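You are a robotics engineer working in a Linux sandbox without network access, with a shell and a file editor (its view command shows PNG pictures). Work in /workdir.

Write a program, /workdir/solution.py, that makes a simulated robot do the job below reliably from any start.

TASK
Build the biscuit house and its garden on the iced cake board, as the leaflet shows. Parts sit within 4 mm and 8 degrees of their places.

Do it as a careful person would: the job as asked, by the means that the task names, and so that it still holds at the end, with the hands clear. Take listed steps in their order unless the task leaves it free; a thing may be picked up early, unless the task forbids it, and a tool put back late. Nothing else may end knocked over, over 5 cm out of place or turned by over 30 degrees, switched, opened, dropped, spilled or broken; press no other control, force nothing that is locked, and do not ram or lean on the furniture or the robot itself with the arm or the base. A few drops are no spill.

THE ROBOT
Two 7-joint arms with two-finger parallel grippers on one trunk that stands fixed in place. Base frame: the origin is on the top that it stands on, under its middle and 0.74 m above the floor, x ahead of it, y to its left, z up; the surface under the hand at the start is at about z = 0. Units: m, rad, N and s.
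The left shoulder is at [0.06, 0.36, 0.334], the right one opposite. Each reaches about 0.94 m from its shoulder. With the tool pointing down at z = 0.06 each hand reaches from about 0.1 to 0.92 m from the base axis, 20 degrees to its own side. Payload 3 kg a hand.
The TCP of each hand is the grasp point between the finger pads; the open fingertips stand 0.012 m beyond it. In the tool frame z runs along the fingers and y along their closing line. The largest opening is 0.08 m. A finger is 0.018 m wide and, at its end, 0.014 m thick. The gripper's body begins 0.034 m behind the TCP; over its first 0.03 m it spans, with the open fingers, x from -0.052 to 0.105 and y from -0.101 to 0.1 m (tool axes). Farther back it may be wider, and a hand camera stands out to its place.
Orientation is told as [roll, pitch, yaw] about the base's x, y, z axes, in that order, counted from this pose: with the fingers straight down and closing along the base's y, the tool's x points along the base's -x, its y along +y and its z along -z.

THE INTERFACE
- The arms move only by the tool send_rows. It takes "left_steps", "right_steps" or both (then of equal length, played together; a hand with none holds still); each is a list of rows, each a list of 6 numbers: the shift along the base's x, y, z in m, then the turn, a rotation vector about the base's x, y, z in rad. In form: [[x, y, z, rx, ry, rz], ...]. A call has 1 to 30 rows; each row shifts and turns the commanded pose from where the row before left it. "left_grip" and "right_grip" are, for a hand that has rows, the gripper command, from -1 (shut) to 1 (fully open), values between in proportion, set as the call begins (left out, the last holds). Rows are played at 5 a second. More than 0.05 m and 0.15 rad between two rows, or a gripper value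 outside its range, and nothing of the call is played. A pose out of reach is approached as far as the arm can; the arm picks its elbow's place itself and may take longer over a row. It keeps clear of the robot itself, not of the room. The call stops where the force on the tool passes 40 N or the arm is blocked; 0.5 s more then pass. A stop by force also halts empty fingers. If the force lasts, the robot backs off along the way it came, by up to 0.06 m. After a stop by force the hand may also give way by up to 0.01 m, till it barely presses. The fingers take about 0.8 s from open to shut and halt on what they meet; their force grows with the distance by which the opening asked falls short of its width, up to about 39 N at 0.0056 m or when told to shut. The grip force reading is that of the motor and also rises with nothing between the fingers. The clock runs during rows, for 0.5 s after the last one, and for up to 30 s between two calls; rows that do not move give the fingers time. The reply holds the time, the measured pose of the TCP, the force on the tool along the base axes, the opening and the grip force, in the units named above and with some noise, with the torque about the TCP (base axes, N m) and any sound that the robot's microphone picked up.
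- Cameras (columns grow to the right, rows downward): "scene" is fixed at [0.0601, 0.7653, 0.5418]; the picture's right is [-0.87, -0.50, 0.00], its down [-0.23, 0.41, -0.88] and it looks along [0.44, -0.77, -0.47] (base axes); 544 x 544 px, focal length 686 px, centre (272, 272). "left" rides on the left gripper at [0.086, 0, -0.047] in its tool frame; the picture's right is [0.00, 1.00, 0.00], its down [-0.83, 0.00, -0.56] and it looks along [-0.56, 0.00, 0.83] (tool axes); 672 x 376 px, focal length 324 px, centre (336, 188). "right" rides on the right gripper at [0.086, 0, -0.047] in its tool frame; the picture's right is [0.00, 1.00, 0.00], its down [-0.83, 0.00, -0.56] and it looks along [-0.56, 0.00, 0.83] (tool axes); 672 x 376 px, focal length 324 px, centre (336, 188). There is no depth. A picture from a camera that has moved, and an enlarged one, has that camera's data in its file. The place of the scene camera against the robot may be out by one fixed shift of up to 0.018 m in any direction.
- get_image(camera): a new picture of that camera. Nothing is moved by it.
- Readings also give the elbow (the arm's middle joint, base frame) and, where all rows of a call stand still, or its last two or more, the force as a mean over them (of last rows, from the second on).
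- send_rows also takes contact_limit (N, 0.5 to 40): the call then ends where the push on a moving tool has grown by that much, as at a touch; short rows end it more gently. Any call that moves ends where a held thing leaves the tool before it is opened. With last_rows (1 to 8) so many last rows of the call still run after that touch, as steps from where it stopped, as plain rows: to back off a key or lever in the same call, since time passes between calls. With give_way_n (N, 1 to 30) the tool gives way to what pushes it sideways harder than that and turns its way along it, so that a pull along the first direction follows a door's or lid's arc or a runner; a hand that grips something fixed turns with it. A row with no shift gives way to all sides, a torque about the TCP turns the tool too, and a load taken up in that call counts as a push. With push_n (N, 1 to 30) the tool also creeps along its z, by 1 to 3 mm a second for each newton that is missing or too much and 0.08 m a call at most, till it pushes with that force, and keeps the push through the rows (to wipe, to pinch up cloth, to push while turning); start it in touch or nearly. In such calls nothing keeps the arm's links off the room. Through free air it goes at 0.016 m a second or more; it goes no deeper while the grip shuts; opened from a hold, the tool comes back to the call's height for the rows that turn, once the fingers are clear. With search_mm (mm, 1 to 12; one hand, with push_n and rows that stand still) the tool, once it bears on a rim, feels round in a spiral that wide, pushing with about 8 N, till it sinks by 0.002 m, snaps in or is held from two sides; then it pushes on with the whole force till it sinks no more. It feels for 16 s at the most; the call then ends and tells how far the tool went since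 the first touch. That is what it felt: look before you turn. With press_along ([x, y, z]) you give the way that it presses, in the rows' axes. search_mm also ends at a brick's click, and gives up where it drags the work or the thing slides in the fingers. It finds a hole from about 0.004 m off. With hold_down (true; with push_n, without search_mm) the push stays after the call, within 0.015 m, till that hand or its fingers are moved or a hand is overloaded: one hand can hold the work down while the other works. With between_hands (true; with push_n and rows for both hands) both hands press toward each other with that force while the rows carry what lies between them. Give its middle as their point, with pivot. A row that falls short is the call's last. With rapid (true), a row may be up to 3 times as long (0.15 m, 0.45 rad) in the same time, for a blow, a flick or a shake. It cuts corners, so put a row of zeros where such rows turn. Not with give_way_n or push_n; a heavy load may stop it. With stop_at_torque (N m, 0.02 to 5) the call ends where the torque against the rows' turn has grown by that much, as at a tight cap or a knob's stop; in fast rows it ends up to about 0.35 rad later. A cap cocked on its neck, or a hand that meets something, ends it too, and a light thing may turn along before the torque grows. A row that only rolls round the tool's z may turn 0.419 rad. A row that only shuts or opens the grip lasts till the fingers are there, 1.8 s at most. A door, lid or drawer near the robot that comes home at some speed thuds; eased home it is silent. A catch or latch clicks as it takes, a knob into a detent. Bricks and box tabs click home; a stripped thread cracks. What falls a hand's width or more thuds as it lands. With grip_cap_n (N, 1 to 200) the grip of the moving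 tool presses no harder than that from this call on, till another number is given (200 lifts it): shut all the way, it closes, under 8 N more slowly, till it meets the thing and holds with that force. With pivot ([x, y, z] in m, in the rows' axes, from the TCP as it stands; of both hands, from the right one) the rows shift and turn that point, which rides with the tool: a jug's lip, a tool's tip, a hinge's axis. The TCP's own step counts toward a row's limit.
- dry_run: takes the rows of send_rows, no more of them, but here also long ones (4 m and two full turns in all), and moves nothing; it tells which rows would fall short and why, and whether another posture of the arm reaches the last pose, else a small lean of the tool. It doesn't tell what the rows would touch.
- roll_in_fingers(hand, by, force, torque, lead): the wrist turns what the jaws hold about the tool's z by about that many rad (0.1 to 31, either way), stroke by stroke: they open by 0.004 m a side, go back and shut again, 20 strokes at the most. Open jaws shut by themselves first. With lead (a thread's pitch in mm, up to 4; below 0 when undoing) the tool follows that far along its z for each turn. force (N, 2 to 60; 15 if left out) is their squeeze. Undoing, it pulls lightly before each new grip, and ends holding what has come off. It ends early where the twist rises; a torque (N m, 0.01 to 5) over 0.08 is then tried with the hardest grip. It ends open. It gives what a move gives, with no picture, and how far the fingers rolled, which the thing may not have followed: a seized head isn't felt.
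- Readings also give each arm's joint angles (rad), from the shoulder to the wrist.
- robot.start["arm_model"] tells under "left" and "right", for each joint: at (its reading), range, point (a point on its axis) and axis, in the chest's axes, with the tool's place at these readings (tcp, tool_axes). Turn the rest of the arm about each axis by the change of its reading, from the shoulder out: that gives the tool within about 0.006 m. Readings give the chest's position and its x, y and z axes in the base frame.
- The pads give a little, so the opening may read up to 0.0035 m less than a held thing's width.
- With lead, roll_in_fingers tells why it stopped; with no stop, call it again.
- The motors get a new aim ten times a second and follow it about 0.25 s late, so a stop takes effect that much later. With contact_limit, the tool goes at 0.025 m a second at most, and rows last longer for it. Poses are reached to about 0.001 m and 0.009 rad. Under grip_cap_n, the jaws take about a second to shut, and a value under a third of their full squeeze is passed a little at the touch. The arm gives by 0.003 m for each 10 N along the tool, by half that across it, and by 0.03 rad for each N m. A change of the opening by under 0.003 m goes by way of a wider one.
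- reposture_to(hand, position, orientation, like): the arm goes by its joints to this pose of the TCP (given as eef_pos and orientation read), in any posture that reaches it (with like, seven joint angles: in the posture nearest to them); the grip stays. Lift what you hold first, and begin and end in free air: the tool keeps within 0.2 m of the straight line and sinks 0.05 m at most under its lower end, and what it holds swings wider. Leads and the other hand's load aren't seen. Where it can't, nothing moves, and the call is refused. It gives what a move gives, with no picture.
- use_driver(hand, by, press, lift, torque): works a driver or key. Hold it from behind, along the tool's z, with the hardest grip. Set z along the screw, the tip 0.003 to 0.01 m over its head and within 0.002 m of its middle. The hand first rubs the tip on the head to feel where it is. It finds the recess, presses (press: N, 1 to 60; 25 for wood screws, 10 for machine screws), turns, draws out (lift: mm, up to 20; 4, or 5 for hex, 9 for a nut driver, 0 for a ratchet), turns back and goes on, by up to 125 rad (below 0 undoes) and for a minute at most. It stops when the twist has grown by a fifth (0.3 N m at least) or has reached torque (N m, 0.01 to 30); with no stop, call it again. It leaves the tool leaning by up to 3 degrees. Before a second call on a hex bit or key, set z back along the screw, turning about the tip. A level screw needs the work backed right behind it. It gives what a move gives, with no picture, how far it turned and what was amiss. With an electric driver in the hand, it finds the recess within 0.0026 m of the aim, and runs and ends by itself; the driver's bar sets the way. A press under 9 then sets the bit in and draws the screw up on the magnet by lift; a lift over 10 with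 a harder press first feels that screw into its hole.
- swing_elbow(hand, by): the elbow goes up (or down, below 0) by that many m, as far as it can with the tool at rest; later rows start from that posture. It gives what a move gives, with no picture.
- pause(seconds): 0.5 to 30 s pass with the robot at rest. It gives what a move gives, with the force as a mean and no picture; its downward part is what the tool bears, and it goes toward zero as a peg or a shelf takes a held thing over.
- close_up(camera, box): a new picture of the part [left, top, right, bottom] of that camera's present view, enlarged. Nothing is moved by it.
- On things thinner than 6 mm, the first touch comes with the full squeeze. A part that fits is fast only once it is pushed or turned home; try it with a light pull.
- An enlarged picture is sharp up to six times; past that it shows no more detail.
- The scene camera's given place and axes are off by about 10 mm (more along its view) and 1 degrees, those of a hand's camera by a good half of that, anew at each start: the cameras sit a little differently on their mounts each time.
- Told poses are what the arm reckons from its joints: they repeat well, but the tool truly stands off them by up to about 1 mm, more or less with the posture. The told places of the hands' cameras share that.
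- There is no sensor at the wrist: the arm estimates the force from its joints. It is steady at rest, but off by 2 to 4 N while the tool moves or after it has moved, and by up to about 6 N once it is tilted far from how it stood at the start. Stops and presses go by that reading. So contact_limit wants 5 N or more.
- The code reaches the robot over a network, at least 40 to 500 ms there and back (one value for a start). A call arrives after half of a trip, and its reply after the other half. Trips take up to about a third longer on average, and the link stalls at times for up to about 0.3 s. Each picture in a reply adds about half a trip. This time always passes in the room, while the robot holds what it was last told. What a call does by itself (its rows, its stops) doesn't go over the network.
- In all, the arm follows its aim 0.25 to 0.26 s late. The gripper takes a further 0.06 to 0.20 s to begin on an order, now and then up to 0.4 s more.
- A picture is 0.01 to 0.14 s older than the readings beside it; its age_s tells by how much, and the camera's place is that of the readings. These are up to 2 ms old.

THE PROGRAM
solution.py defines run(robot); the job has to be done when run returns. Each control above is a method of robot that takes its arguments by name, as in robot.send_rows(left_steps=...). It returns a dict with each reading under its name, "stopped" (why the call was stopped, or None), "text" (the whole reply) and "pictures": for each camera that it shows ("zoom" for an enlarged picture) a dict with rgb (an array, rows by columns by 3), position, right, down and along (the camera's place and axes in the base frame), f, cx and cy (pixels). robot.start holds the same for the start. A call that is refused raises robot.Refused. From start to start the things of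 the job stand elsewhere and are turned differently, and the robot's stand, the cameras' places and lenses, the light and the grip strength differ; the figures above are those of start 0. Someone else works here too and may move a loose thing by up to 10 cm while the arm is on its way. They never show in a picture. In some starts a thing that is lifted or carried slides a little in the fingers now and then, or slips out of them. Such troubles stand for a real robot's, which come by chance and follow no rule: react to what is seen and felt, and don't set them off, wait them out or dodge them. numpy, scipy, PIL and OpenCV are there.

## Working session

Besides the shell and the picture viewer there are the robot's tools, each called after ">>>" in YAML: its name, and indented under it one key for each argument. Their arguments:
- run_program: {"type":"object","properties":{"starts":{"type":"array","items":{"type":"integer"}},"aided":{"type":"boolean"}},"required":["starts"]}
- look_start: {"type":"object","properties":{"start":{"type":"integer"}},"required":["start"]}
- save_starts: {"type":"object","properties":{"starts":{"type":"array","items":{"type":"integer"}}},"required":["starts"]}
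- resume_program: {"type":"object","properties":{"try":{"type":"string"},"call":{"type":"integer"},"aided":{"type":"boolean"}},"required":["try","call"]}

Start 0 reads:
clock: 0.0
left_eef_pos: [0.5626, 0.0333, 0.3021]
left_orientation: [0.0, 0.002, 0.002]
left_ft_force: [0.0, 0.0, 0.0]
left_ft_torque: [0.0, 0.0, 0.0]
left_gripper_width: 0.08
left_finger_force: 0.2
left_joint angles: [0.518, 0.182, 0.061, 1.915, -0.01, 1.047, 0.585]
left_elbow: [0.1771, 0.2872, 0.6299]
right_eef_pos: [0.3668, -0.3177, 0.3505]
right_orientation: [0.0, 0.0, 0.0]
right_ft_force: [0.0, 0.0, 0.0]
right_ft_torque: [0.0, 0.0, 0.0]
right_gripper_width: 0.08
right_finger_force: 0.1
right_joint angles: [0.047, -0.796, 0.079, 2.721, 0.059, 1.215, 0.082]
right_elbow: [-0.1082, -0.3609, 0.614]
chest position: [-0.0001, 0.0001, 0.334]
chest axes: [[1.0, 0.0004, 0.0], [-0.0004, 1.0, 0.0], [0.0, 0.0, 1.0]]
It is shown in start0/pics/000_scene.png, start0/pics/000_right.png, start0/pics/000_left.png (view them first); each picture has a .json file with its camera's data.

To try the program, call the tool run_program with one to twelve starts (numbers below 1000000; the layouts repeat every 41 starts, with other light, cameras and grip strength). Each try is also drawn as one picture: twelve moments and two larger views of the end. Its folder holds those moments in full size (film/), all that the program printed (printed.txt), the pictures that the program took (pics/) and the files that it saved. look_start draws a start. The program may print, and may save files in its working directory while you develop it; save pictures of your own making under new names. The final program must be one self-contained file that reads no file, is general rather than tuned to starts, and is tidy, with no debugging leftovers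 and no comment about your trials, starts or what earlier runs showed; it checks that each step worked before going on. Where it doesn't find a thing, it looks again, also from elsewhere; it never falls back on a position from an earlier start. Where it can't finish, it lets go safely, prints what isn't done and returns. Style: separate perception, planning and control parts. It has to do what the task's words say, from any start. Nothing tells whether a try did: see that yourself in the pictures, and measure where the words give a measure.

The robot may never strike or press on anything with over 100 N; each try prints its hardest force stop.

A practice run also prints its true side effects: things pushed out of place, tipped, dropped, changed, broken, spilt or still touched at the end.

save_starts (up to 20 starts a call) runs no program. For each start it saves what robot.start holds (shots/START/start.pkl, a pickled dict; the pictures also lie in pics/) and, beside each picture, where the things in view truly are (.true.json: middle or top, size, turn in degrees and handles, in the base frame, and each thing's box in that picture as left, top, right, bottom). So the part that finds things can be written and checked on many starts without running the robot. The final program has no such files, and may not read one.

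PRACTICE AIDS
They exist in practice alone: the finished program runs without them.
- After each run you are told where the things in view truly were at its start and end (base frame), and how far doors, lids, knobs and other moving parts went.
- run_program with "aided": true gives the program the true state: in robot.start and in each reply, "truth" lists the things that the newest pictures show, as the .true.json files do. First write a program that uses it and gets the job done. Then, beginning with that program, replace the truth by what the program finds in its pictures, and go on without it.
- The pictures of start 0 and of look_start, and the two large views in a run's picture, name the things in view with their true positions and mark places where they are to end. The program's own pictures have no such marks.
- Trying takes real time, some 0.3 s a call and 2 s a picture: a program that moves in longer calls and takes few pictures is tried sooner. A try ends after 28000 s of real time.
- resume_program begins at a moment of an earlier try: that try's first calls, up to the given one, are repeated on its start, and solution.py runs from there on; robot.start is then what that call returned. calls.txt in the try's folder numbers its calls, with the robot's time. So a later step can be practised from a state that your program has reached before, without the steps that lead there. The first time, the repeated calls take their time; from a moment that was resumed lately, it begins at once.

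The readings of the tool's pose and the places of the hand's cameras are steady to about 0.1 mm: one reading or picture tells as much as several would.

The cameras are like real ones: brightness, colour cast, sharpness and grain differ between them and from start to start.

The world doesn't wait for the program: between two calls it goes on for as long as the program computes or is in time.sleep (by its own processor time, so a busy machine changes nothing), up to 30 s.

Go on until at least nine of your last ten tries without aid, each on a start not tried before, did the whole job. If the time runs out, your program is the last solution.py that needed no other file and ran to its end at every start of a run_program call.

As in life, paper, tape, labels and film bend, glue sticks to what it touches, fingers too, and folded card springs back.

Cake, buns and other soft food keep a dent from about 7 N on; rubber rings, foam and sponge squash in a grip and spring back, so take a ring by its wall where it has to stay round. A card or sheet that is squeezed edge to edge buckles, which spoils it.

```bash
cd /workdir; ls -laR . | head -50; cat start0/pics/*.json; nproc; free -g
```

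```text
.:
total 16
drwxr-xr-x  4 agent agent 4096 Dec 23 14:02 .
drwxr-xr-x 22 root  root  4096 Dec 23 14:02 ..
drwxr-xr-x  2 agent agent 4096 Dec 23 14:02 pics
drwxr-xr-x  3 agent agent 4096 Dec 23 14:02 start0

./pics:
total 8
drwxr-xr-x 2 agent agent 4096 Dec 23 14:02 .
drwxr-xr-x 4 agent agent 4096 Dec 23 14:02 ..

./start0:
total 12
drwxr-xr-x 3 agent agent 4096 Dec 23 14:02 .
drwxr-xr-x 4 agent agent 4096 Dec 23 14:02 ..
drwxr-xr-x 2 agent agent 4096 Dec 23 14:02 pics

./start0/pics:
total 1208
drwxr-xr-x 2 agent agent   4096 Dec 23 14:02 .
drwxr-xr-x 3 agent agent   4096 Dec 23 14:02 ..
-rw-r--r-- 1 agent agent    193 Jan  1  1970 000_left.json
-rw-r--r-- 1 agent agent 414424 Jan  1  1970 000_left.png
-rw-r--r-- 1 agent agent    198 Jan  1  1970 000_right.json
-rw-r--r-- 1 agent agent 332273 Jan  1  1970 000_right.png
-rw-r--r-- 1 agent agent    198 Jan  1  1970 000_scene.json
-rw-r--r-- 1 agent agent 462216 Jan  1  1970 000_scene.png
{"position": [0.4769, 0.0331, 0.3492], "right": [-0.0012, 1.0, 0.0001], "down": [0.8278, 0.0009, 0.561], "along": [0.561, 0.0007, -0.8278], "f": 324.5, "cx": 336.0, "cy": 188.0, "age_s": 0.025}{"position": [0.2801, -0.3179, 0.3975], "right": [-0.0005, 1.0, -0.0004], "down": [0.8269, 0.0007, 0.5624], "along": [0.5624, -0.0001, -0.8269], "f": 324.5, "cx": 336.0, "cy": 188.0, "age_s": 0.036}{"position": [0.0601, 0.7653, 0.5418], "right": [-0.8668, -0.4986, 0.0], "down": [-0.2338, 0.4065, -0.8832], "along": [0.4404, -0.7656, -0.469], "f": 686.5, "cx": 272.0, "cy": 272.0, "age_s": 0.043}2
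               total        used        free      shared  buff/cache   available
Mem:               3           0           3           0           0           3
Swap:              0           0           0
```

View /workdir/start0/pics/000_scene.png

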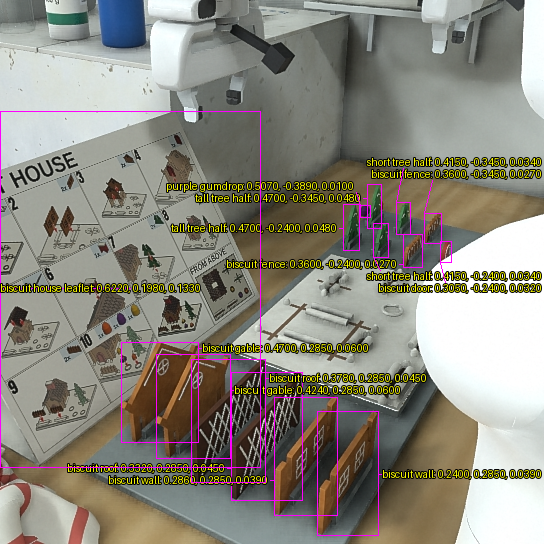

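View /workdir/start0/pics/000_right.png

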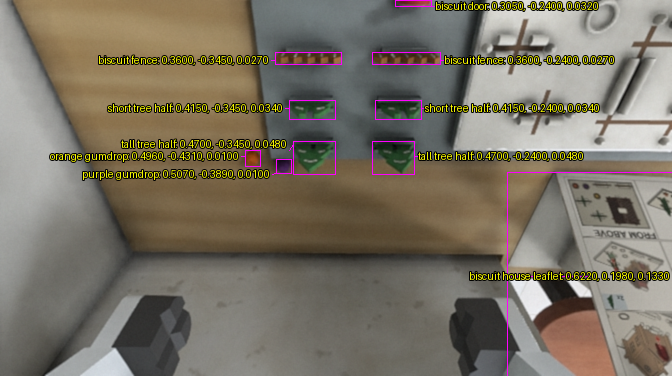

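View /workdir/start0/pics/000_left.png

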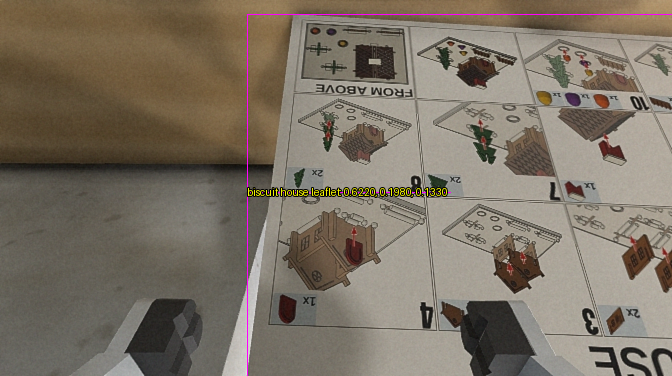

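>>> save_starts:
  starts: [0,1,2,3,4,5,6,7,8,9,10,11]

```text
shots/0: start.pkl, pics/000_scene.true.json, pics/000_right.true.json, pics/000_left.true.json
shots/1: start.pkl, pics/000_scene.true.json, pics/000_right.true.json, pics/000_left.true.json
shots/2: start.pkl, pics/000_scene.true.json, pics/000_right.true.json, pics/000_left.true.json
shots/3: start.pkl, pics/000_scene.true.json, pics/000_right.true.json, pics/000_left.true.json
shots/4: start.pkl, pics/000_scene.true.json, pics/000_right.true.json, pics/000_left.true.json
shots/5: start.pkl, pics/000_scene.true.json, pics/000_right.true.json, pics/000_left.true.json
shots/6: start.pkl, pics/000_scene.true.json, pics/000_right.true.json, pics/000_left.true.json
shots/7: start.pkl, pics/000_scene.true.json, pics/000_right.true.json, pics/000_left.true.json
shots/8: start.pkl, pics/000_scene.true.json, pics/000_right.true.json, pics/000_left.true.json
shots/9: start.pkl, pics/000_scene.true.json, pics/000_right.true.json, pics/000_left.true.json
shots/10: start.pkl, pics/000_scene.true.json, pics/000_right.true.json, pics/000_left.true.json
shots/11: start.pkl, pics/000_scene.true.json, pics/000_right.true.json, pics/000_left.true.json
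```

>>> look_start:
  start: 1

```text
clock: 0.0
left_eef_pos: [0.5537, 0.0832, 0.2581]
left_orientation: [0.0, 0.0, 0.0]
left_ft_force: [0.0, 0.0, 0.0]
left_ft_torque: [0.0, 0.0, 0.0]
left_gripper_width: 0.08
left_finger_force: 0.1
left_joint angles: [0.595, 0.136, -0.087, 2.098, 0.016, 0.908, 0.501]
left_elbow: [0.1669, 0.2961, 0.636]
right_eef_pos: [0.4223, -0.3332, 0.3353]
right_orientation: [0.0, 0.0, 0.002]
right_ft_force: [0.0, 0.0, 0.0]
right_ft_torque: [0.0, 0.0, 0.0]
right_gripper_width: 0.08
right_finger_force: 0.1
right_joint angles: [0.014, -0.581, 0.056, 2.623, 0.033, 1.1, 0.044]
right_elbow: [-0.045, -0.357, 0.6432]
chest position: [-0.0001, -0.0002, 0.3341]
chest axes: [[1.0, 0.0004, 0.0], [-0.0004, 1.0, 0.0], [0.0, 0.0, 1.0]]
pictures: runs/002_start1/pics/000_scene.png, runs/002_start1/pics/000_right.png, runs/002_start1/pics/000_left.png
```

```bash
cd /workdir; ls -R shots/0 runs; cat shots/0/pics/*.true.json; python3 -c "
import pickle
d=pickle.load(open('shots/0/start.pkl','rb'))
for k,v in d.items():
    if k=='pictures':
        for c,p in v.items(): print(c,{a:(b if a!='rgb' else b.shape) for a,b in p.items()})
    else: print(k,v)
"; python3 -V; pip list 2>/dev/null
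```

```text
runs:
002_start1

runs/002_start1:
pics

runs/002_start1/pics:
000_left.json
000_left.png
000_right.json
000_right.png
000_scene.json
000_scene.png

shots/0:
pics
start.pkl

shots/0/pics:
000_left.json
000_left.png
000_left.true.json
000_right.json
000_right.png
000_right.true.json
000_scene.json
000_scene.png
000_scene.true.json
{"time_s": 0.0, "things": [{"name": "biscuit wall", "centre": [0.24, 0.285, 0.039], "size": [0.124, 0.006, 0.058], "yaw": -90.0, "tilt": 0, "foot_top_z": [0.01, 0.068]}, {"name": "biscuit roof", "centre": [0.332, 0.285, 0.045], "size": [0.134, 0.006, 0.07], "yaw": -90.0, "tilt": 0, "foot_top_z": [0.01, 0.08]}, {"name": "biscuit gable", "centre": [0.424, 0.285, 0.06], "size": [0.132, 0.006, 0.1], "yaw": -90.0, "tilt": 0, "foot_top_z": [0.01, 0.11]}, {"name": "biscuit fence", "centre": [0.36, -0.24, 0.027], "size": [0.07, 0.006, 0.034], "yaw": -90.0, "tilt": 0, "foot_top_z": [0.01, 0.044]}, {"name": "short tree half", "centre": [0.415, -0.24, 0.034], "size": [0.056, 0.006, 0.048], "yaw": -90.0, "tilt": 0, "foot_top_z": [0.01, 0.058]}, {"name": "tall tree half", "centre": [0.47, -0.24, 0.048], "size": [0.056, 0.006, 0.075], "yaw": -90.0, "tilt": 0, "foot_top_z": [0.01, 0.085]}, {"name": "biscuit wall", "centre": [0.286, 0.285, 0.039], "size": [0.124, 0.006, 0.058], "yaw": -90.0, "tilt": 0, "foot_top_z": [0.01, 0.068]}, {"name": "biscuit roof", "centre": [0.378, 0.285, 0.045], "size": [0.134, 0.006, 0.07], "yaw": -90.0, "tilt": 0, "foot_top_z": [0.01, 0.08]}, {"name": "biscuit gable", "centre": [0.47, 0.285, 0.06], "size": [0.132, 0.006, 0.1], "yaw": -90.0, "tilt": 0, "foot_top_z": [0.01, 0.11]}, {"name": "biscuit fence", "centre": [0.36, -0.345, 0.027], "size": [0.07, 0.006, 0.034], "yaw": -90.0, "tilt": 0, "foot_top_z": [0.01, 0.044]},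 {"name": "short tree half", "centre": [0.415, -0.345, 0.034], "size": [0.056, 0.006, 0.048], "yaw": -90.0, "tilt": 0, "foot_top_z": [0.01, 0.058]}, {"name": "tall tree half", "centre": [0.47, -0.345, 0.048], "size": [0.056, 0.006, 0.075], "yaw": -90.0, "tilt": 0, "foot_top_z": [0.01, 0.085]}, {"name": "biscuit door", "centre": [0.305, -0.24, 0.032], "size": [0.03, 0.006, 0.045], "yaw": -90.0, "tilt": 0, "foot_top_z": [0.01, 0.055]}, {"name": "purple gumdrop", "centre": [0.507, -0.389, 0.01], "size": [0.019, 0.019, 0.019], "yaw": 66.0, "tilt": 0, "foot_top_z": [0.0, 0.019]}, {"name": "orange gumdrop", "centre": [0.496, -0.431, 0.01], "size": [0.019, 0.019, 0.019], "yaw": -63.0, "tilt": 0, "foot_top_z": [0.0, 0.019]}, {"name": "biscuit house leaflet", "centre": [0.622, 0.198, 0.133], "size": [0.42, 0.193, 0.265], "yaw": -93.0, "tilt": 0, "foot_top_z": [0.0, 0.265], "box": [247, 14, 672, 376]}]}{"time_s": 0.0, "things": [{"name": "biscuit wall", "centre": [0.24, 0.285, 0.039], "size": [0.124, 0.006, 0.058], "yaw": -90.0, "tilt": 0, "foot_top_z": [0.01, 0.068]}, {"name": "biscuit roof", "centre": [0.332, 0.285, 0.045], "size": [0.134, 0.006, 0.07], "yaw": -90.0, "tilt": 0, "foot_top_z": [0.01, 0.08]}, {"name": "biscuit gable", "centre": [0.424, 0.285, 0.06], "size": [0.132, 0.006, 0.1], "yaw": -90.0, "tilt": 0, "foot_top_z": [0.01, 0.11]}, {"name": "biscuit fence", "centre": [0.36, -0.24, 0.027], "size": [0.07, 0.006, 0.034], "yaw": -90.0, "tilt": 0, "foot_top_z": [0.01, 0.044], "box": [372, 52, 440, 64]}, {"name": "short tree half", "centre": [0.415, -0.24, 0.034], "size": [0.056, 0.006, 0.048], "yaw": -90.0, "tilt": 0, "foot_top_z": [0.01, 0.058], "box": [375, 100, 421, 119]}, {"name": "tall tree half", "centre": [0.47, -0.24, 0.048], "size": [0.056, 0.006, 0.075], "yaw":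 -90.0, "tilt": 0, "foot_top_z": [0.01, 0.085], "box": [372, 141, 414, 174]}, {"name": "biscuit wall", "centre": [0.286, 0.285, 0.039], "size": [0.124, 0.006, 0.058], "yaw": -90.0, "tilt": 0, "foot_top_z": [0.01, 0.068]}, {"name": "biscuit roof", "centre": [0.378, 0.285, 0.045], "size": [0.134, 0.006, 0.07], "yaw": -90.0, "tilt": 0, "foot_top_z": [0.01, 0.08]}, {"name": "biscuit gable", "centre": [0.47, 0.285, 0.06], "size": [0.132, 0.006, 0.1], "yaw": -90.0, "tilt": 0, "foot_top_z": [0.01, 0.11]}, {"name": "biscuit fence", "centre": [0.36, -0.345, 0.027], "size": [0.07, 0.006, 0.034], "yaw": -90.0, "tilt": 0, "foot_top_z": [0.01, 0.044], "box": [275, 52, 341, 64]}, {"name": "short tree half", "centre": [0.415, -0.345, 0.034], "size": [0.056, 0.006, 0.048], "yaw": -90.0, "tilt": 0, "foot_top_z": [0.01, 0.058], "box": [289, 100, 335, 119]}, {"name": "tall tree half", "centre": [0.47, -0.345, 0.048], "size": [0.056, 0.006, 0.075], "yaw": -90.0, "tilt": 0, "foot_top_z": [0.01, 0.085], "box": [293, 141, 335, 174]}, {"name": "biscuit door", "centre": [0.305, -0.24, 0.032], "size": [0.03, 0.006, 0.045], "yaw": -90.0, "tilt": 0, "foot_top_z": [0.01, 0.055], "box": [395, 0, 431, 6]}, {"name": "purple gumdrop", "centre": [0.507, -0.389, 0.01], "size": [0.019, 0.019, 0.019], "yaw": 66.0, "tilt": 0, "foot_top_z": [0.0, 0.019], "box": [276, 159, 291, 173]}, {"name": "orange gumdrop", "centre": [0.496, -0.431, 0.01], "size": [0.019, 0.019, 0.019], "yaw": -63.0, "tilt": 0, "foot_top_z": [0.0, 0.019], "box": [245, 150, 260, 166]}, {"name": "biscuit house leaflet", "centre": [0.622, 0.198, 0.133], "size": [0.42, 0.193, 0.265], "yaw": -93.0, "tilt": 0, "foot_top_z": [0.0, 0.265], "box": [507, 172, 672, 376]}]}{"time_s": 0.0, "things": [{"name": "biscuit wall", "centre": [0.24, 0.285, 0.039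], "size": [0.124, 0.006, 0.058], "yaw": -90.0, "tilt": 0, "foot_top_z": [0.01, 0.068], "box": [317, 411, 378, 535]}, {"name": "biscuit roof", "centre": [0.332, 0.285, 0.045], "size": [0.134, 0.006, 0.07], "yaw": -90.0, "tilt": 0, "foot_top_z": [0.01, 0.08], "box": [231, 372, 302, 500]}, {"name": "biscuit gable", "centre": [0.424, 0.285, 0.06], "size": [0.132, 0.006, 0.1], "yaw": -90.0, "tilt": 0, "foot_top_z": [0.01, 0.11], "box": [156, 354, 230, 458]}, {"name": "biscuit fence", "centre": [0.36, -0.24, 0.027], "size": [0.07, 0.006, 0.034], "yaw": -90.0, "tilt": 0, "foot_top_z": [0.01, 0.044], "box": [403, 234, 422, 267]}, {"name": "short tree half", "centre": [0.415, -0.24, 0.034], "size": [0.056, 0.006, 0.048], "yaw": -90.0, "tilt": 0, "foot_top_z": [0.01, 0.058], "box": [373, 223, 388, 257]}, {"name": "tall tree half", "centre": [0.47, -0.24, 0.048], "size": [0.056, 0.006, 0.075], "yaw": -90.0, "tilt": 0, "foot_top_z": [0.01, 0.085], "box": [343, 204, 359, 250]}, {"name": "biscuit wall", "centre": [0.286, 0.285, 0.039], "size": [0.124, 0.006, 0.058], "yaw": -90.0, "tilt": 0, "foot_top_z": [0.01, 0.068], "box": [274, 397, 337, 515]}, {"name": "biscuit roof", "centre": [0.378, 0.285, 0.045], "size": [0.134, 0.006, 0.07], "yaw": -90.0, "tilt": 0, "foot_top_z": [0.01, 0.08], "box": [191, 359, 265, 482]}, {"name": "biscuit gable", "centre": [0.47, 0.285, 0.06], "size": [0.132, 0.006, 0.1], "yaw": -90.0, "tilt": 0, "foot_top_z": [0.01, 0.11], "box": [121, 342, 198, 442]}, {"name": "biscuit fence", "centre": [0.36, -0.345, 0.027], "size": [0.07, 0.006, 0.034], "yaw": -90.0, "tilt": 0, "foot_top_z": [0.01, 0.044], "box": [424, 213, 441, 243]}, {"name": "short tree half", "centre": [0.415, -0.345, 0.034], "size": [0.056, 0.006, 0.048], "yaw": -90.0, "tilt": 0, "foot_top_z": [0.01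, 0.058], "box": [396, 202, 410, 234]}, {"name": "tall tree half", "centre": [0.47, -0.345, 0.048], "size": [0.056, 0.006, 0.075], "yaw": -90.0, "tilt": 0, "foot_top_z": [0.01, 0.085], "box": [367, 184, 381, 228]}, {"name": "biscuit door", "centre": [0.305, -0.24, 0.032], "size": [0.03, 0.006, 0.045], "yaw": -90.0, "tilt": 0, "foot_top_z": [0.01, 0.055], "box": [440, 241, 451, 262]}, {"name": "purple gumdrop", "centre": [0.507, -0.389, 0.01], "size": [0.019, 0.019, 0.019], "yaw": 66.0, "tilt": 0, "foot_top_z": [0.0, 0.019], "box": [360, 205, 370, 217]}, {"name": "orange gumdrop", "centre": [0.496, -0.431, 0.01], "size": [0.019, 0.019, 0.019], "yaw": -63.0, "tilt": 0, "foot_top_z": [0.0, 0.019]}, {"name": "biscuit house leaflet", "centre": [0.622, 0.198, 0.133], "size": [0.42, 0.193, 0.265], "yaw": -93.0, "tilt": 0, "foot_top_z": [0.0, 0.265], "box": [0, 111, 260, 467]}]}stopped None
text clock: 0.0
left_eef_pos: [0.5626, 0.0333, 0.3021]
left_orientation: [0.0, 0.002, 0.002]
left_ft_force: [0.0, 0.0, 0.0]
left_ft_torque: [0.0, 0.0, 0.0]
left_gripper_width: 0.08
left_finger_force: 0.2
left_joint angles: [0.518, 0.182, 0.061, 1.915, -0.01, 1.047, 0.585]
left_elbow: [0.1771, 0.2872, 0.6299]
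right_eef_pos: [0.3668, -0.3177, 0.3505]
right_orientation: [0.0, 0.0, 0.0]
right_ft_force: [0.0, 0.0, 0.0]
right_ft_torque: [0.0, 0.0, 0.0]
right_gripper_width: 0.08
right_finger_force: 0.1
right_joint angles: [0.047, -0.796, 0.079, 2.721, 0.059, 1.215, 0.082]
right_elbow: [-0.1082, -0.3609, 0.614]
chest position: [-0.0001, 0.0001, 0.334]
chest axes: [[1.0, 0.0004, 0.0], [-0.0004, 1.0, 0.0], [0.0, 0.0, 1.0]]
clock 0.0
left_eef_pos [0.5626, 0.0333, 0.3021]
left_orientation [0.0, 0.002, 0.002]
left_ft_force [0.0, 0.0, 0.0]
left_ft_torque [0.0, 0.0, 0.0]
left_gripper_width 0.08
left_finger_force 0.2
left_joint angles [0.518, 0.182, 0.061, 1.915, -0.01, 1.047, 0.585]
left_elbow [0.1771, 0.2872, 0.6299]
right_eef_pos [0.3668, -0.3177, 0.3505]
right_orientation [0.0, 0.0, 0.0]
right_ft_force [0.0, 0.0, 0.0]
right_ft_torque [0.0, 0.0, 0.0]
right_gripper_width 0.08
right_finger_force 0.1
right_joint angles [0.047, -0.796, 0.079, 2.721, 0.059, 1.215, 0.082]
right_elbow [-0.1082, -0.3609, 0.614]
chest position [-0.0001, 0.0001, 0.334]
chest axes [[1.0, 0.0004, 0.0], [-0.0004, 1.0, 0.0], [0.0, 0.0, 1.0]]
scene {'position': array([0.0601, 0.7653, 0.5418]), 'right': array([-0.8668, -0.4986,  0.    ]), 'down': array([-0.2338,  0.4065, -0.8832]), 'along': array([ 0.4404, -0.7656, -0.469 ]), 'f': 686.5, 'cx': 272.0, 'cy': 272.0, 'age_s': 0.043, 'rgb': (544, 544, 3)}
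right {'position': array([ 0.2801, -0.3179,  0.3975]), 'right': array([-5.e-04,  1.e+00, -4.e-04]), 'down': array([8.269e-01, 7.000e-04, 5.624e-01]), 'along': array([ 5.624e-01, -1.000e-04, -8.269e-01]), 'f': 324.5, 'cx': 336.0, 'cy': 188.0, 'age_s': 0.036, 'rgb': (376, 672, 3)}
left {'position': array([0.4769, 0.0331, 0.3492]), 'right': array([-1.2e-03,  1.0e+00,  1.0e-04]), 'down': array([0.8278, 0.0009, 0.561 ]), 'along': array([ 5.610e-01,  7.000e-04, -8.278e-01]), 'f': 324.5, 'cx': 336.0, 'cy': 188.0, 'age_s': 0.025, 'rgb': (376, 672, 3)}
arm_model {'left': {'at': [0.51801, 0.18099, 0.06161, 1.9148, -0.01134, 1.04702, 0.58521], 'range': [[-2.86234, 2.86234], [-1.72788, 1.72788], [-2.86234, 2.86234], [0.10472, 3.03687], [-2.86234, 2.86234], [-0.57596, 3.12414], [-3.64774, 2.07694]], 'point': [[0.06, 0.36, 0.0], [0.06, 0.36, 0.0], [0.1094, 0.3318, 0.3109], [0.1773, 0.2873, 0.2961], [0.4894, 0.0818, 0.1751], [0.4894, 0.0818, 0.1751], [0.5626, 0.0332, 0.0681]], 'axis': [[0.0, 0.0, -1.0], [0.4951, 0.8688, 0.0], [-0.1564, 0.0891, -0.9837], [0.5468, 0.8372, -0.0111], [-0.7216, 0.478, 0.5009], [0.5516, 0.8341, -0.0013], [0.0013, 0.0007, 1.0]], 'slides': [False, False, False, False, False, False, False], 'tcp': [0.5625, 0.0332, -0.0319], 'tool_axes': [[-1.0, -0.0009, 0.0013], [-0.0009, 1.0, -0.0007], [-0.0013, -0.0007, -1.0]]}, 'right': {'at': [0.04643, -0.79517, 0.07941, 2.72027, 0.05952, 1.21562, 0.08151], 'range': [[-2.86234, 2.86234], [-1.72788, 1.72788], [-2.86234, 2.86234], [0.10472, 3.03687], [-2.86234, 2.86234], [-0.57596, 3.12414], [-3.64774, 2.07694]], 'point': [[0.06, -0.36, 0.0], [0.06, -0.36, 0.0], [-0.1654, -0.3705, 0.2213], [-0.1082, -0.3613, 0.28], [0.2788, -0.3248, 0.2237], [0.2788, -0.3248, 0.2237], [0.3665, -0.3178, 0.1167]], 'axis': [[0.0, 0.0, 1.0], [-0.0465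, 0.9989, 0.0], [-0.7132, -0.0332, 0.7001], [-0.1018, 0.9932, -0.0566], [0.9345, 0.0759, -0.3478], [-0.0813, 0.9967, -0.0007], [0.0001, -0.0007, -1.0]], 'slides': [False, False, False, False, False, False, False], 'tcp': [0.3665, -0.3178, 0.0167], 'tool_axes': [[-1.0, 0.0001, -0.0001], [0.0001, 1.0, -0.0007], [0.0001, -0.0007, -1.0]]}}
Python 3.13.15
```

View /workdir/runs/002_start1/pics/000_scene.png

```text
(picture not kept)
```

>>> save_starts:
  starts: [12,13,14,15,16,17,18,19]

```text
shots/12: start.pkl, pics/000_scene.true.json, pics/000_right.true.json, pics/000_left.true.json
shots/13: start.pkl, pics/000_scene.true.json, pics/000_right.true.json, pics/000_left.true.json
shots/14: start.pkl, pics/000_scene.true.json, pics/000_right.true.json, pics/000_left.true.json
shots/15: start.pkl, pics/000_scene.true.json, pics/000_right.true.json, pics/000_left.true.json
shots/16: start.pkl, pics/000_scene.true.json, pics/000_right.true.json, pics/000_left.true.json
shots/17: start.pkl, pics/000_scene.true.json, pics/000_right.true.json, pics/000_left.true.json
shots/18: start.pkl, pics/000_scene.true.json, pics/000_right.true.json, pics/000_left.true.json
shots/19: start.pkl, pics/000_scene.true.json, pics/000_right.true.json, pics/000_left.true.json
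```

```bash
cd /workdir; python3 -c "
import numpy,scipy,cv2,PIL;print(numpy.__version__,scipy.__version__,cv2.__version__,PIL.__version__)
try:
  import matplotlib;print('mpl')
except Exception as e: print(e)
"
cat > ls_truth.py <<'E'
import json,glob,pickle,sys
for s in range(int(sys.argv[1]),int(sys.argv[2])):
    th={}
    for f in glob.glob(f'shots/{s}/pics/*.true.json'):
        for t in json.load(open(f))['things']:
            th[(t['name'],tuple(t['centre']))]=t
    d=pickle.load(open(f'shots/{s}/start.pkl','rb'))
    print('==',s,d['pictures']['scene']['position'],d['pictures']['scene']['f'],d['pictures']['left']['f'],d['pictures']['right']['f'],d['left_eef_pos'],d['right_eef_pos'],d['chest position'])
    for k,t in sorted(th.items()):
        if s<3 or any(w in k[0] for w in ('gum','chim','leaf','door','board','gable')): print('   ',t['name'],t['centre'],t['size'],t['yaw'],t['tilt'],{a:b for a,b in t.items() if a not in ('name','centre','size','yaw','tilt','box','foot_top_z')})
E
python3 ls_truth.py 0 20
```

```text
2.3.5 1.16.1 4.12.0 12.3.0
No module named 'matplotlib'
== 0 [0.0601 0.7653 0.5418] 686.5 324.5 324.5 [0.5626, 0.0333, 0.3021] [0.3668, -0.3177, 0.3505] [-0.0001, 0.0001, 0.334]
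    biscuit door [0.305, -0.24, 0.032] [0.03, 0.006, 0.045] -90.0 0 {}
    biscuit fence [0.36, -0.345, 0.027] [0.07, 0.006, 0.034] -90.0 0 {}
    biscuit fence [0.36, -0.24, 0.027] [0.07, 0.006, 0.034] -90.0 0 {}
    biscuit gable [0.424, 0.285, 0.06] [0.132, 0.006, 0.1] -90.0 0 {}
    biscuit gable [0.47, 0.285, 0.06] [0.132, 0.006, 0.1] -90.0 0 {}
    biscuit house leaflet [0.622, 0.198, 0.133] [0.42, 0.193, 0.265] -93.0 0 {}
    biscuit roof [0.332, 0.285, 0.045] [0.134, 0.006, 0.07] -90.0 0 {}
    biscuit roof [0.378, 0.285, 0.045] [0.134, 0.006, 0.07] -90.0 0 {}
    biscuit wall [0.24, 0.285, 0.039] [0.124, 0.006, 0.058] -90.0 0 {}
    biscuit wall [0.286, 0.285, 0.039] [0.124, 0.006, 0.058] -90.0 0 {}
    orange gumdrop [0.496, -0.431, 0.01] [0.019, 0.019, 0.019] -63.0 0 {}
    purple gumdrop [0.507, -0.389, 0.01] [0.019, 0.019, 0.019] 66.0 0 {}
    short tree half [0.415, -0.345, 0.034] [0.056, 0.006, 0.048] -90.0 0 {}
    short tree half [0.415, -0.24, 0.034] [0.056, 0.006, 0.048] -90.0 0 {}
    tall tree half [0.47, -0.345, 0.048] [0.056, 0.006, 0.075] -90.0 0 {}
    tall tree half [0.47, -0.24, 0.048] [0.056, 0.006, 0.075] -90.0 0 {}
== 1 [0.0144 0.0105 1.049 ] 558.8 324.5 324.5 [0.5537, 0.0832, 0.2581] [0.4223, -0.3332, 0.3353] [-0.0001, -0.0002, 0.3341]
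    biscuit chimney [0.278, -0.443, 0.021] [0.038, 0.024, 0.042] -91.0 0 {}
    biscuit door [0.305, -0.24, 0.032] [0.03, 0.006, 0.045] -90.0 0 {}
    biscuit fence [0.36, -0.345, 0.027] [0.07, 0.006, 0.034] -90.0 0 {}
    biscuit fence [0.36, -0.24, 0.027] [0.07, 0.006, 0.034] -90.0 0 {}
    biscuit gable [0.424, 0.285, 0.06] [0.132, 0.006, 0.1] -90.0 0 {}
    biscuit gable [0.47, 0.285, 0.06] [0.132, 0.006, 0.1] -90.0 0 {}
    biscuit roof [0.332, 0.285, 0.045] [0.134, 0.006, 0.07] -90.0 0 {}
    biscuit roof [0.378, 0.285, 0.045] [0.134, 0.006, 0.07] -90.0 0 {}
    biscuit wall [0.24, 0.285, 0.039] [0.124, 0.006, 0.058] -90.0 0 {}
    biscuit wall [0.286, 0.285, 0.039] [0.124, 0.006, 0.058] -90.0 0 {}
    purple gumdrop [0.168, -0.126, 0.01] [0.019, 0.019, 0.019] 170.0 0 {}
    short tree half [0.415, -0.345, 0.034] [0.056, 0.006, 0.048] -90.0 0 {}
    short tree half [0.415, -0.24, 0.034] [0.056, 0.006, 0.048] -90.0 0 {}
    tall tree half [0.47, -0.345, 0.048] [0.056, 0.006, 0.075] -90.0 0 {}
    tall tree half [0.47, -0.24, 0.048] [0.056, 0.006, 0.075] -90.0 0 {}
    yellow gumdrop [0.181, -0.377, 0.01] [0.019, 0.019, 0.019] 38.0 0 {}
== 2 [-0.115  -0.0703  1.3666] 747.3 324.5 324.5 [0.5915, 0.1233, 0.3339] [0.4898, -0.3298, 0.3006] [-0.0, -0.0001, 0.334]
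    biscuit chimney [0.327, -0.369, 0.031] [0.038, 0.024, 0.042] 86.0 0 {}
    biscuit door [0.305, -0.24, 0.032] [0.03, 0.006, 0.045] -90.0 0 {}
    biscuit fence [0.36, -0.345, 0.027] [0.07, 0.006, 0.034] -90.0 0 {}
    biscuit fence [0.36, -0.24, 0.027] [0.07, 0.006, 0.034] -90.0 0 {}
    biscuit gable [0.424, 0.285, 0.06] [0.132, 0.006, 0.1] -90.0 0 {}
    biscuit gable [0.47, 0.285, 0.06] [0.132, 0.006, 0.1] -90.0 0 {}
    biscuit roof [0.332, 0.285, 0.045] [0.134, 0.006, 0.07] -90.0 0 {}
    biscuit roof [0.378, 0.285, 0.045] [0.134, 0.006, 0.07] -90.0 0 {}
    biscuit wall [0.24, 0.285, 0.039] [0.124, 0.006, 0.058] -90.0 0 {}
    biscuit wall [0.286, 0.285, 0.039] [0.124, 0.006, 0.058] -90.0 0 {}
    purple gumdrop [0.541, -0.224, 0.01] [0.019, 0.019, 0.019] 117.0 0 {}
    short tree half [0.415, -0.345, 0.034] [0.056, 0.006, 0.048] -90.0 0 {}
    short tree half [0.415, -0.24, 0.034] [0.056, 0.006, 0.048] -90.0 0 {}
    tall tree half [0.47, -0.345, 0.048] [0.056, 0.006, 0.075] -90.0 0 {}
    tall tree half [0.47, -0.24, 0.048] [0.056, 0.006, 0.075] -90.0 0 {}
    yellow gumdrop [0.472, -0.435, 0.01] [0.019, 0.019, 0.019] -117.0 0 {}
== 3 [0.0837 0.6423 0.7412] 747.3 324.5 324.5 [0.5452, 0.0802, 0.2696] [0.4588, -0.3082, 0.3056] [0.0001, -0.0, 0.334]
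    biscuit door [0.305, -0.24, 0.032] [0.03, 0.006, 0.045] -90.0 0 {}
    biscuit gable [0.424, 0.285, 0.06] [0.132, 0.006, 0.1] -90.0 0 {}
    biscuit gable [0.47, 0.285, 0.06] [0.132, 0.006, 0.1] -90.0 0 {}
    orange gumdrop [0.537, -0.256, 0.01] [0.019, 0.019, 0.019] -83.0 0 {}
    purple gumdrop [0.523, -0.334, 0.01] [0.019, 0.019, 0.019] -27.0 0 {}
    yellow gumdrop [0.517, -0.185, 0.01] [0.019, 0.019, 0.019] -145.0 0 {}
== 4 [ 0.0444 -0.1275  1.046 ] 574.3 324.5 324.5 [0.5601, 0.0675, 0.2733] [0.4885, -0.3301, 0.2909] [-0.0001, 0.0001, 0.334]
    biscuit chimney [0.258, -0.387, 0.031] [0.038, 0.024, 0.042] 121.0 0 {}
    biscuit door [0.305, -0.24, 0.032] [0.03, 0.006, 0.045] -90.0 0 {}
    biscuit gable [0.424, 0.285, 0.06] [0.132, 0.006, 0.1] -90.0 0 {}
    biscuit gable [0.47, 0.285, 0.06] [0.132, 0.006, 0.1] -90.0 0 {}
    purple gumdrop [0.355, -0.423, 0.01] [0.019, 0.019, 0.019] 68.0 0 {}
    yellow gumdrop [0.204, -0.196, 0.01] [0.019, 0.019, 0.019] 94.0 0 {}
== 5 [-0.0824 -0.0191  0.865 ] 258.1 324.5 324.5 [0.5368, -0.1052, 0.3276] [0.5732, -0.3598, 0.2416] [-0.0, -0.0, 0.3339]
    biscuit chimney [0.094, -0.238, 0.021] [0.038, 0.024, 0.042] -80.0 0 {}
    biscuit door [0.255, -0.34, 0.032] [0.03, 0.006, 0.045] -90.0 0 {}
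    biscuit gable [0.374, 0.185, 0.06] [0.132, 0.006, 0.1] -90.0 0 {}
    biscuit gable [0.42, 0.185, 0.06] [0.132, 0.006, 0.1] -90.0 0 {}
    purple gumdrop [0.487, -0.282, 0.01] [0.019, 0.019, 0.019] -49.0 0 {}
    yellow gumdrop [0.477, -0.35, 0.01] [0.019, 0.019, 0.019] -173.0 0 {}
== 6 [-0.081  -0.0133  0.8653] 256.3 324.5 324.5 [0.5172, 0.0202, 0.2601] [0.4139, -0.3767, 0.2789] [-0.0, -0.0, 0.3342]
    biscuit chimney [0.531, -0.245, 0.021] [0.038, 0.024, 0.042] -140.0 0 {}
    biscuit door [0.305, -0.29, 0.032] [0.03, 0.006, 0.045] -90.0 0 {}
    biscuit gable [0.424, 0.235, 0.06] [0.132, 0.006, 0.1] -90.0 0 {}
    biscuit gable [0.47, 0.235, 0.06] [0.132, 0.006, 0.1] -90.0 0 {}
    biscuit house leaflet [0.62, 0.135, 0.133] [0.42, 0.193, 0.265] -90.0 0 {}
    orange gumdrop [0.376, -0.484, 0.01] [0.019, 0.019, 0.019] -158.0 0 {}
== 7 [0.0866 0.0144 1.0345] 601.6 324.5 324.5 [0.5733, 0.1207, 0.2953] [0.3875, -0.2923, 0.3269] [-0.0002, -0.0, 0.334]
    biscuit chimney [0.192, -0.266, 0.021] [0.038, 0.024, 0.042] -82.0 0 {}
    biscuit door [0.305, -0.24, 0.032] [0.03, 0.006, 0.045] -90.0 0 {}
    biscuit gable [0.424, 0.285, 0.06] [0.132, 0.006, 0.1] -90.0 0 {}
    biscuit gable [0.47, 0.285, 0.06] [0.132, 0.006, 0.1] -90.0 0 {}
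    purple gumdrop [0.169, -0.139, 0.01] [0.019, 0.019, 0.019] 49.0 0 {}
    yellow gumdrop [0.55, -0.24, 0.009] [0.019, 0.019, 0.019] -82.0 96 {}
== 8 [-0.0503  0.0602  0.9925] 563.7 324.5 324.5 [0.565, 0.0427, 0.3038] [0.4689, -0.3177, 0.3266] [-0.0, 0.0, 0.3339]
    biscuit chimney [0.532, -0.322, 0.021] [0.038, 0.024, 0.042] -120.0 0 {}
    biscuit door [0.305, -0.24, 0.032] [0.03, 0.006, 0.045] -90.0 0 {}
    biscuit gable [0.424, 0.285, 0.06] [0.132, 0.006, 0.1] -90.0 0 {}
    biscuit gable [0.47, 0.285, 0.06] [0.132, 0.006, 0.1] -90.0 0 {}
    purple gumdrop [0.2, -0.277, 0.01] [0.019, 0.019, 0.019] -4.0 0 {}
    yellow gumdrop [0.231, -0.235, 0.02] [0.019, 0.019, 0.019] -77.0 0 {}
== 9 [-0.0631 -0.087   0.9968] 539.6 324.5 324.5 [0.5966, -0.1051, 0.2486] [0.3043, -0.4698, 0.3578] [-0.0001, -0.0002, 0.334]
    biscuit chimney [0.252, -0.384, 0.031] [0.038, 0.024, 0.042] 50.0 0 {}
    biscuit door [0.305, -0.34, 0.032] [0.03, 0.006, 0.045] -90.0 0 {}
    biscuit gable [0.424, 0.185, 0.06] [0.132, 0.006, 0.1] -90.0 0 {}
    biscuit gable [0.47, 0.185, 0.06] [0.132, 0.006, 0.1] -90.0 0 {}
    purple gumdrop [0.245, -0.539, 0.01] [0.019, 0.019, 0.019] 157.0 0 {}
    yellow gumdrop [0.518, -0.456, 0.01] [0.019, 0.019, 0.019] -104.0 0 {}
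== 10 [-0.0426 -0.0357  1.0072] 501.3 324.5 324.5 [0.6325, 0.2546, 0.3525] [0.6143, -0.2964, 0.3339] [-0.0001, -0.0001, 0.3342]
    biscuit chimney [0.473, -0.446, 0.021] [0.038, 0.024, 0.042] -172.0 0 {}
    biscuit door [0.305, -0.24, 0.032] [0.03, 0.006, 0.045] -90.0 0 {}
    biscuit gable [0.424, 0.285, 0.06] [0.132, 0.006, 0.1] -90.0 0 {}
    biscuit gable [0.47, 0.285, 0.06] [0.132, 0.006, 0.1] -90.0 0 {}
    purple gumdrop [0.16, 0.074, 0.01] [0.019, 0.019, 0.019] 139.0 0 {}
    yellow gumdrop [0.524, -0.38, 0.01] [0.019, 0.019, 0.019] 105.0 0 {}
== 11 [-0.1756  0.2068  0.8361] 611.7 324.5 324.5 [0.4848, -0.0197, 0.3448] [0.3404, -0.4821, 0.3581] [-0.0001, 0.0, 0.334]
    biscuit chimney [0.502, -0.64, 0.021] [0.038, 0.024, 0.042] 146.0 0 {}
    biscuit door [0.305, -0.44, 0.032] [0.03, 0.006, 0.045] -90.0 0 {}
    biscuit gable [0.424, 0.085, 0.06] [0.132, 0.006, 0.1] -90.0 0 {}
    biscuit gable [0.47, 0.085, 0.06] [0.132, 0.006, 0.1] -90.0 0 {}
    orange gumdrop [0.19, -0.336, 0.009] [0.019, 0.019, 0.019] -146.0 122 {}
    yellow gumdrop [0.553, -0.575, 0.01] [0.019, 0.019, 0.019] 165.0 0 {}
== 12 [ 0.0052 -0.1616  1.0515] 581.5 324.5 324.5 [0.529, 0.0748, 0.3483] [0.5031, -0.3288, 0.2484] [0.0, 0.0002, 0.334]
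    biscuit chimney [0.533, -0.131, 0.021] [0.038, 0.024, 0.042] -93.0 0 {}
    biscuit door [0.305, -0.24, 0.032] [0.03, 0.006, 0.045] -90.0 0 {}
    biscuit gable [0.424, 0.285, 0.06] [0.132, 0.006, 0.1] -90.0 0 {}
    biscuit gable [0.47, 0.285, 0.06] [0.132, 0.006, 0.1] -90.0 0 {}
    purple gumdrop [0.201, -0.149, 0.01] [0.019, 0.019, 0.019] 24.0 0 {}
    yellow gumdrop [0.35, -0.424, 0.01] [0.019, 0.019, 0.019] 41.0 0 {}
== 13 [-0.0743 -0.1216  0.988 ] 543.3 324.5 324.5 [0.5542, -0.0796, 0.3271] [0.3967, -0.3949, 0.3061] [-0.0001, -0.0001, 0.334]
    biscuit chimney [0.166, -0.236, 0.021] [0.038, 0.024, 0.042] 68.0 0 {}
    biscuit door [0.305, -0.34, 0.032] [0.03, 0.006, 0.045] -90.0 0 {}
    biscuit gable [0.424, 0.185, 0.06] [0.132, 0.006, 0.1] -90.0 0 {}
    biscuit gable [0.47, 0.185, 0.06] [0.132, 0.006, 0.1] -90.0 0 {}
    biscuit house leaflet [0.62, 0.085, 0.133] [0.42, 0.193, 0.265] -90.0 0 {}
    purple gumdrop [0.169, -0.134, 0.01] [0.019, 0.019, 0.019] -99.0 0 {}
== 14 [-0.0157  0.0767  1.0335] 560.8 324.5 324.5 [0.5547, 0.071, 0.3422] [0.3497, -0.3366, 0.2881] [0.0, -0.0002, 0.3339]
    biscuit chimney [0.197, -0.411, 0.021] [0.038, 0.024, 0.042] -55.0 0 {}
    biscuit door [0.305, -0.24, 0.032] [0.03, 0.006, 0.045] -90.0 0 {}
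    biscuit gable [0.424, 0.285, 0.06] [0.132, 0.006, 0.1] -90.0 0 {}
    biscuit gable [0.47, 0.285, 0.06] [0.132, 0.006, 0.1] -90.0 0 {}
    purple gumdrop [0.343, -0.461, 0.009] [0.019, 0.019, 0.019] -31.0 96 {}
    yellow gumdrop [0.187, -0.254, 0.01] [0.019, 0.019, 0.019] 140.0 0 {}
== 15 [0.0135 0.113  1.0383] 587.2 324.5 324.5 [0.5275, 0.1867, 0.2599] [0.4642, -0.3126, 0.3003] [-0.0001, 0.0, 0.3338]
    biscuit chimney [0.475, -0.401, 0.031] [0.038, 0.024, 0.042] -9.0 0 {}
    biscuit door [0.305, -0.24, 0.032] [0.03, 0.006, 0.045] -90.0 0 {}
    biscuit gable [0.424, 0.285, 0.06] [0.132, 0.006, 0.1] -90.0 0 {}
    biscuit gable [0.47, 0.285, 0.06] [0.132, 0.006, 0.1] -90.0 0 {}
    purple gumdrop [0.187, 0.034, 0.01] [0.019, 0.019, 0.019] 113.0 0 {}
    yellow gumdrop [0.183, -0.303, 0.01] [0.019, 0.019, 0.019] 161.0 0 {}
== 16 [0.1969 0.7476 0.3478] 747.3 324.5 324.5 [0.5188, -0.0359, 0.3344] [0.3375, -0.3485, 0.3504] [-0.0, 0.0, 0.3343]
    biscuit chimney [0.513, -0.398, 0.025] [0.038, 0.024, 0.042] -125.0 17 {}
    biscuit door [0.305, -0.34, 0.032] [0.03, 0.006, 0.045] -90.0 0 {}
    biscuit gable [0.424, 0.185, 0.06] [0.132, 0.006, 0.1] -90.0 0 {}
    biscuit gable [0.47, 0.185, 0.06] [0.132, 0.006, 0.1] -90.0 0 {}
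    purple gumdrop [0.521, -0.214, 0.01] [0.019, 0.019, 0.019] -180.0 0 {}
    yellow gumdrop [0.522, -0.344, 0.01] [0.019, 0.019, 0.019] 151.0 0 {}
== 17 [-0.1514  0.3155  0.748 ] 651.8 324.5 324.5 [0.5549, -0.0736, 0.3466] [0.331, -0.4503, 0.3578] [-0.0002, -0.0, 0.3342]
    biscuit chimney [0.323, -0.581, 0.031] [0.038, 0.024, 0.042] -46.0 0 {}
    biscuit door [0.305, -0.44, 0.032] [0.03, 0.006, 0.045] -90.0 0 {}
    biscuit gable [0.424, 0.085, 0.06] [0.132, 0.006, 0.1] -90.0 0 {}
    biscuit gable [0.47, 0.085, 0.06] [0.132, 0.006, 0.1] -90.0 0 {}
    orange gumdrop [0.348, -0.641, 0.01] [0.019, 0.019, 0.019] 93.0 0 {}
    purple gumdrop [0.201, -0.499, 0.01] [0.019, 0.019, 0.019] -7.0 0 {}
== 18 [0.0845 0.6978 0.6061] 622.4 324.5 324.5 [0.6231, 0.1103, 0.3034] [0.3845, -0.2965, 0.3397] [0.0, -0.0001, 0.3338]
    biscuit chimney [0.555, -0.202, 0.021] [0.038, 0.024, 0.042] 81.0 0 {}
    biscuit door [0.305, -0.24, 0.032] [0.03, 0.006, 0.045] -90.0 0 {}
    biscuit gable [0.424, 0.285, 0.06] [0.132, 0.006, 0.1] -90.0 0 {}
    biscuit gable [0.47, 0.285, 0.06] [0.132, 0.006, 0.1] -90.0 0 {}
    biscuit house leaflet [0.62, 0.185, 0.133] [0.42, 0.193, 0.265] -90.0 0 {}
    purple gumdrop [0.566, -0.313, 0.01] [0.019, 0.019, 0.019] -44.0 0 {}
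== 19 [ 0.026  -0.0633  1.0349] 611.1 324.5 324.5 [0.5537, -0.083, 0.2817] [0.5729, -0.36, 0.2807] [0.0002, -0.0001, 0.3339]
    biscuit chimney [0.151, -0.268, 0.021] [0.038, 0.024, 0.042] 93.0 0 {}
    biscuit door [0.305, -0.44, 0.032] [0.03, 0.006, 0.045] -90.0 0 {}
    biscuit gable [0.424, 0.085, 0.06] [0.132, 0.006, 0.1] -90.0 0 {}
    biscuit gable [0.47, 0.085, 0.06] [0.132, 0.006, 0.1] -90.0 0 {}
    orange gumdrop [0.287, -0.397, 0.02] [0.019, 0.019, 0.019] 135.0 0 {}
    purple gumdrop [0.204, -0.514, 0.01] [0.019, 0.019, 0.019] -37.0 0 {}
```

>>> save_starts:
  starts: [20,21,22,23,24,25,26,27,28,29,30,31,32,33,34,35,36,37,38,39]

```text
shots/20: start.pkl, pics/000_scene.true.json, pics/000_right.true.json, pics/000_left.true.json
shots/21: start.pkl, pics/000_scene.true.json, pics/000_right.true.json, pics/000_left.true.json
shots/22: start.pkl, pics/000_scene.true.json, pics/000_right.true.json, pics/000_left.true.json
shots/23: start.pkl, pics/000_scene.true.json, pics/000_right.true.json, pics/000_left.true.json
shots/24: start.pkl, pics/000_scene.true.json, pics/000_right.true.json, pics/000_left.true.json
shots/25: start.pkl, pics/000_scene.true.json, pics/000_right.true.json, pics/000_left.true.json
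shots/26: start.pkl, pics/000_scene.true.json, pics/000_right.true.json, pics/000_left.true.json
shots/27: start.pkl, pics/000_scene.true.json, pics/000_right.true.json, pics/000_left.true.json
shots/28: start.pkl, pics/000_scene.true.json, pics/000_right.true.json, pics/000_left.true.json
shots/29: start.pkl, pics/000_scene.true.json, pics/000_right.true.json, pics/000_left.true.json
shots/30: start.pkl, pics/000_scene.true.json, pics/000_right.true.json, pics/000_left.true.json
shots/31: start.pkl, pics/000_scene.true.json, pics/000_right.true.json, pics/000_left.true.json
shots/32: start.pkl, pics/000_scene.true.json, pics/000_right.true.json, pics/000_left.true.json
shots/33: start.pkl, pics/000_scene.true.json, pics/000_right.true.json, pics/000_left.true.json
shots/34: start.pkl, pics/000_scene.true.json, pics/000_right.true.json, pics/000_left.true.json
shots/35: start.pkl, pics/000_scene.true.json, pics/000_right.true.json, pics/000_left.true.json
shots/36: start.pkl, pics/000_scene.true.json, pics/000_right.true.json, pics/000_left.true.json
shots/37: start.pkl, pics/000_scene.true.json, pics/000_right.true.json, pics/000_left.true.json
shots/38: start.pkl, pics/000_scene.true.json, pics/000_right.true.json, pics/000_left.true.json
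shots/39: start.pkl, pics/000_scene.true.json, pics/000_right.true.json, pics/000_left.true.json
```

>>> save_starts:
  starts: [40,41,42,43,82,83]

```text
shots/40: start.pkl, pics/000_scene.true.json, pics/000_right.true.json, pics/000_left.true.json
shots/41: start.pkl, pics/000_scene.true.json, pics/000_right.true.json, pics/000_left.true.json
shots/42: start.pkl, pics/000_scene.true.json, pics/000_right.true.json, pics/000_left.true.json
shots/43: start.pkl, pics/000_scene.true.json, pics/000_right.true.json, pics/000_left.true.json
shots/82: start.pkl, pics/000_scene.true.json, pics/000_right.true.json, pics/000_left.true.json
shots/83: start.pkl, pics/000_scene.true.json, pics/000_right.true.json, pics/000_left.true.json
```

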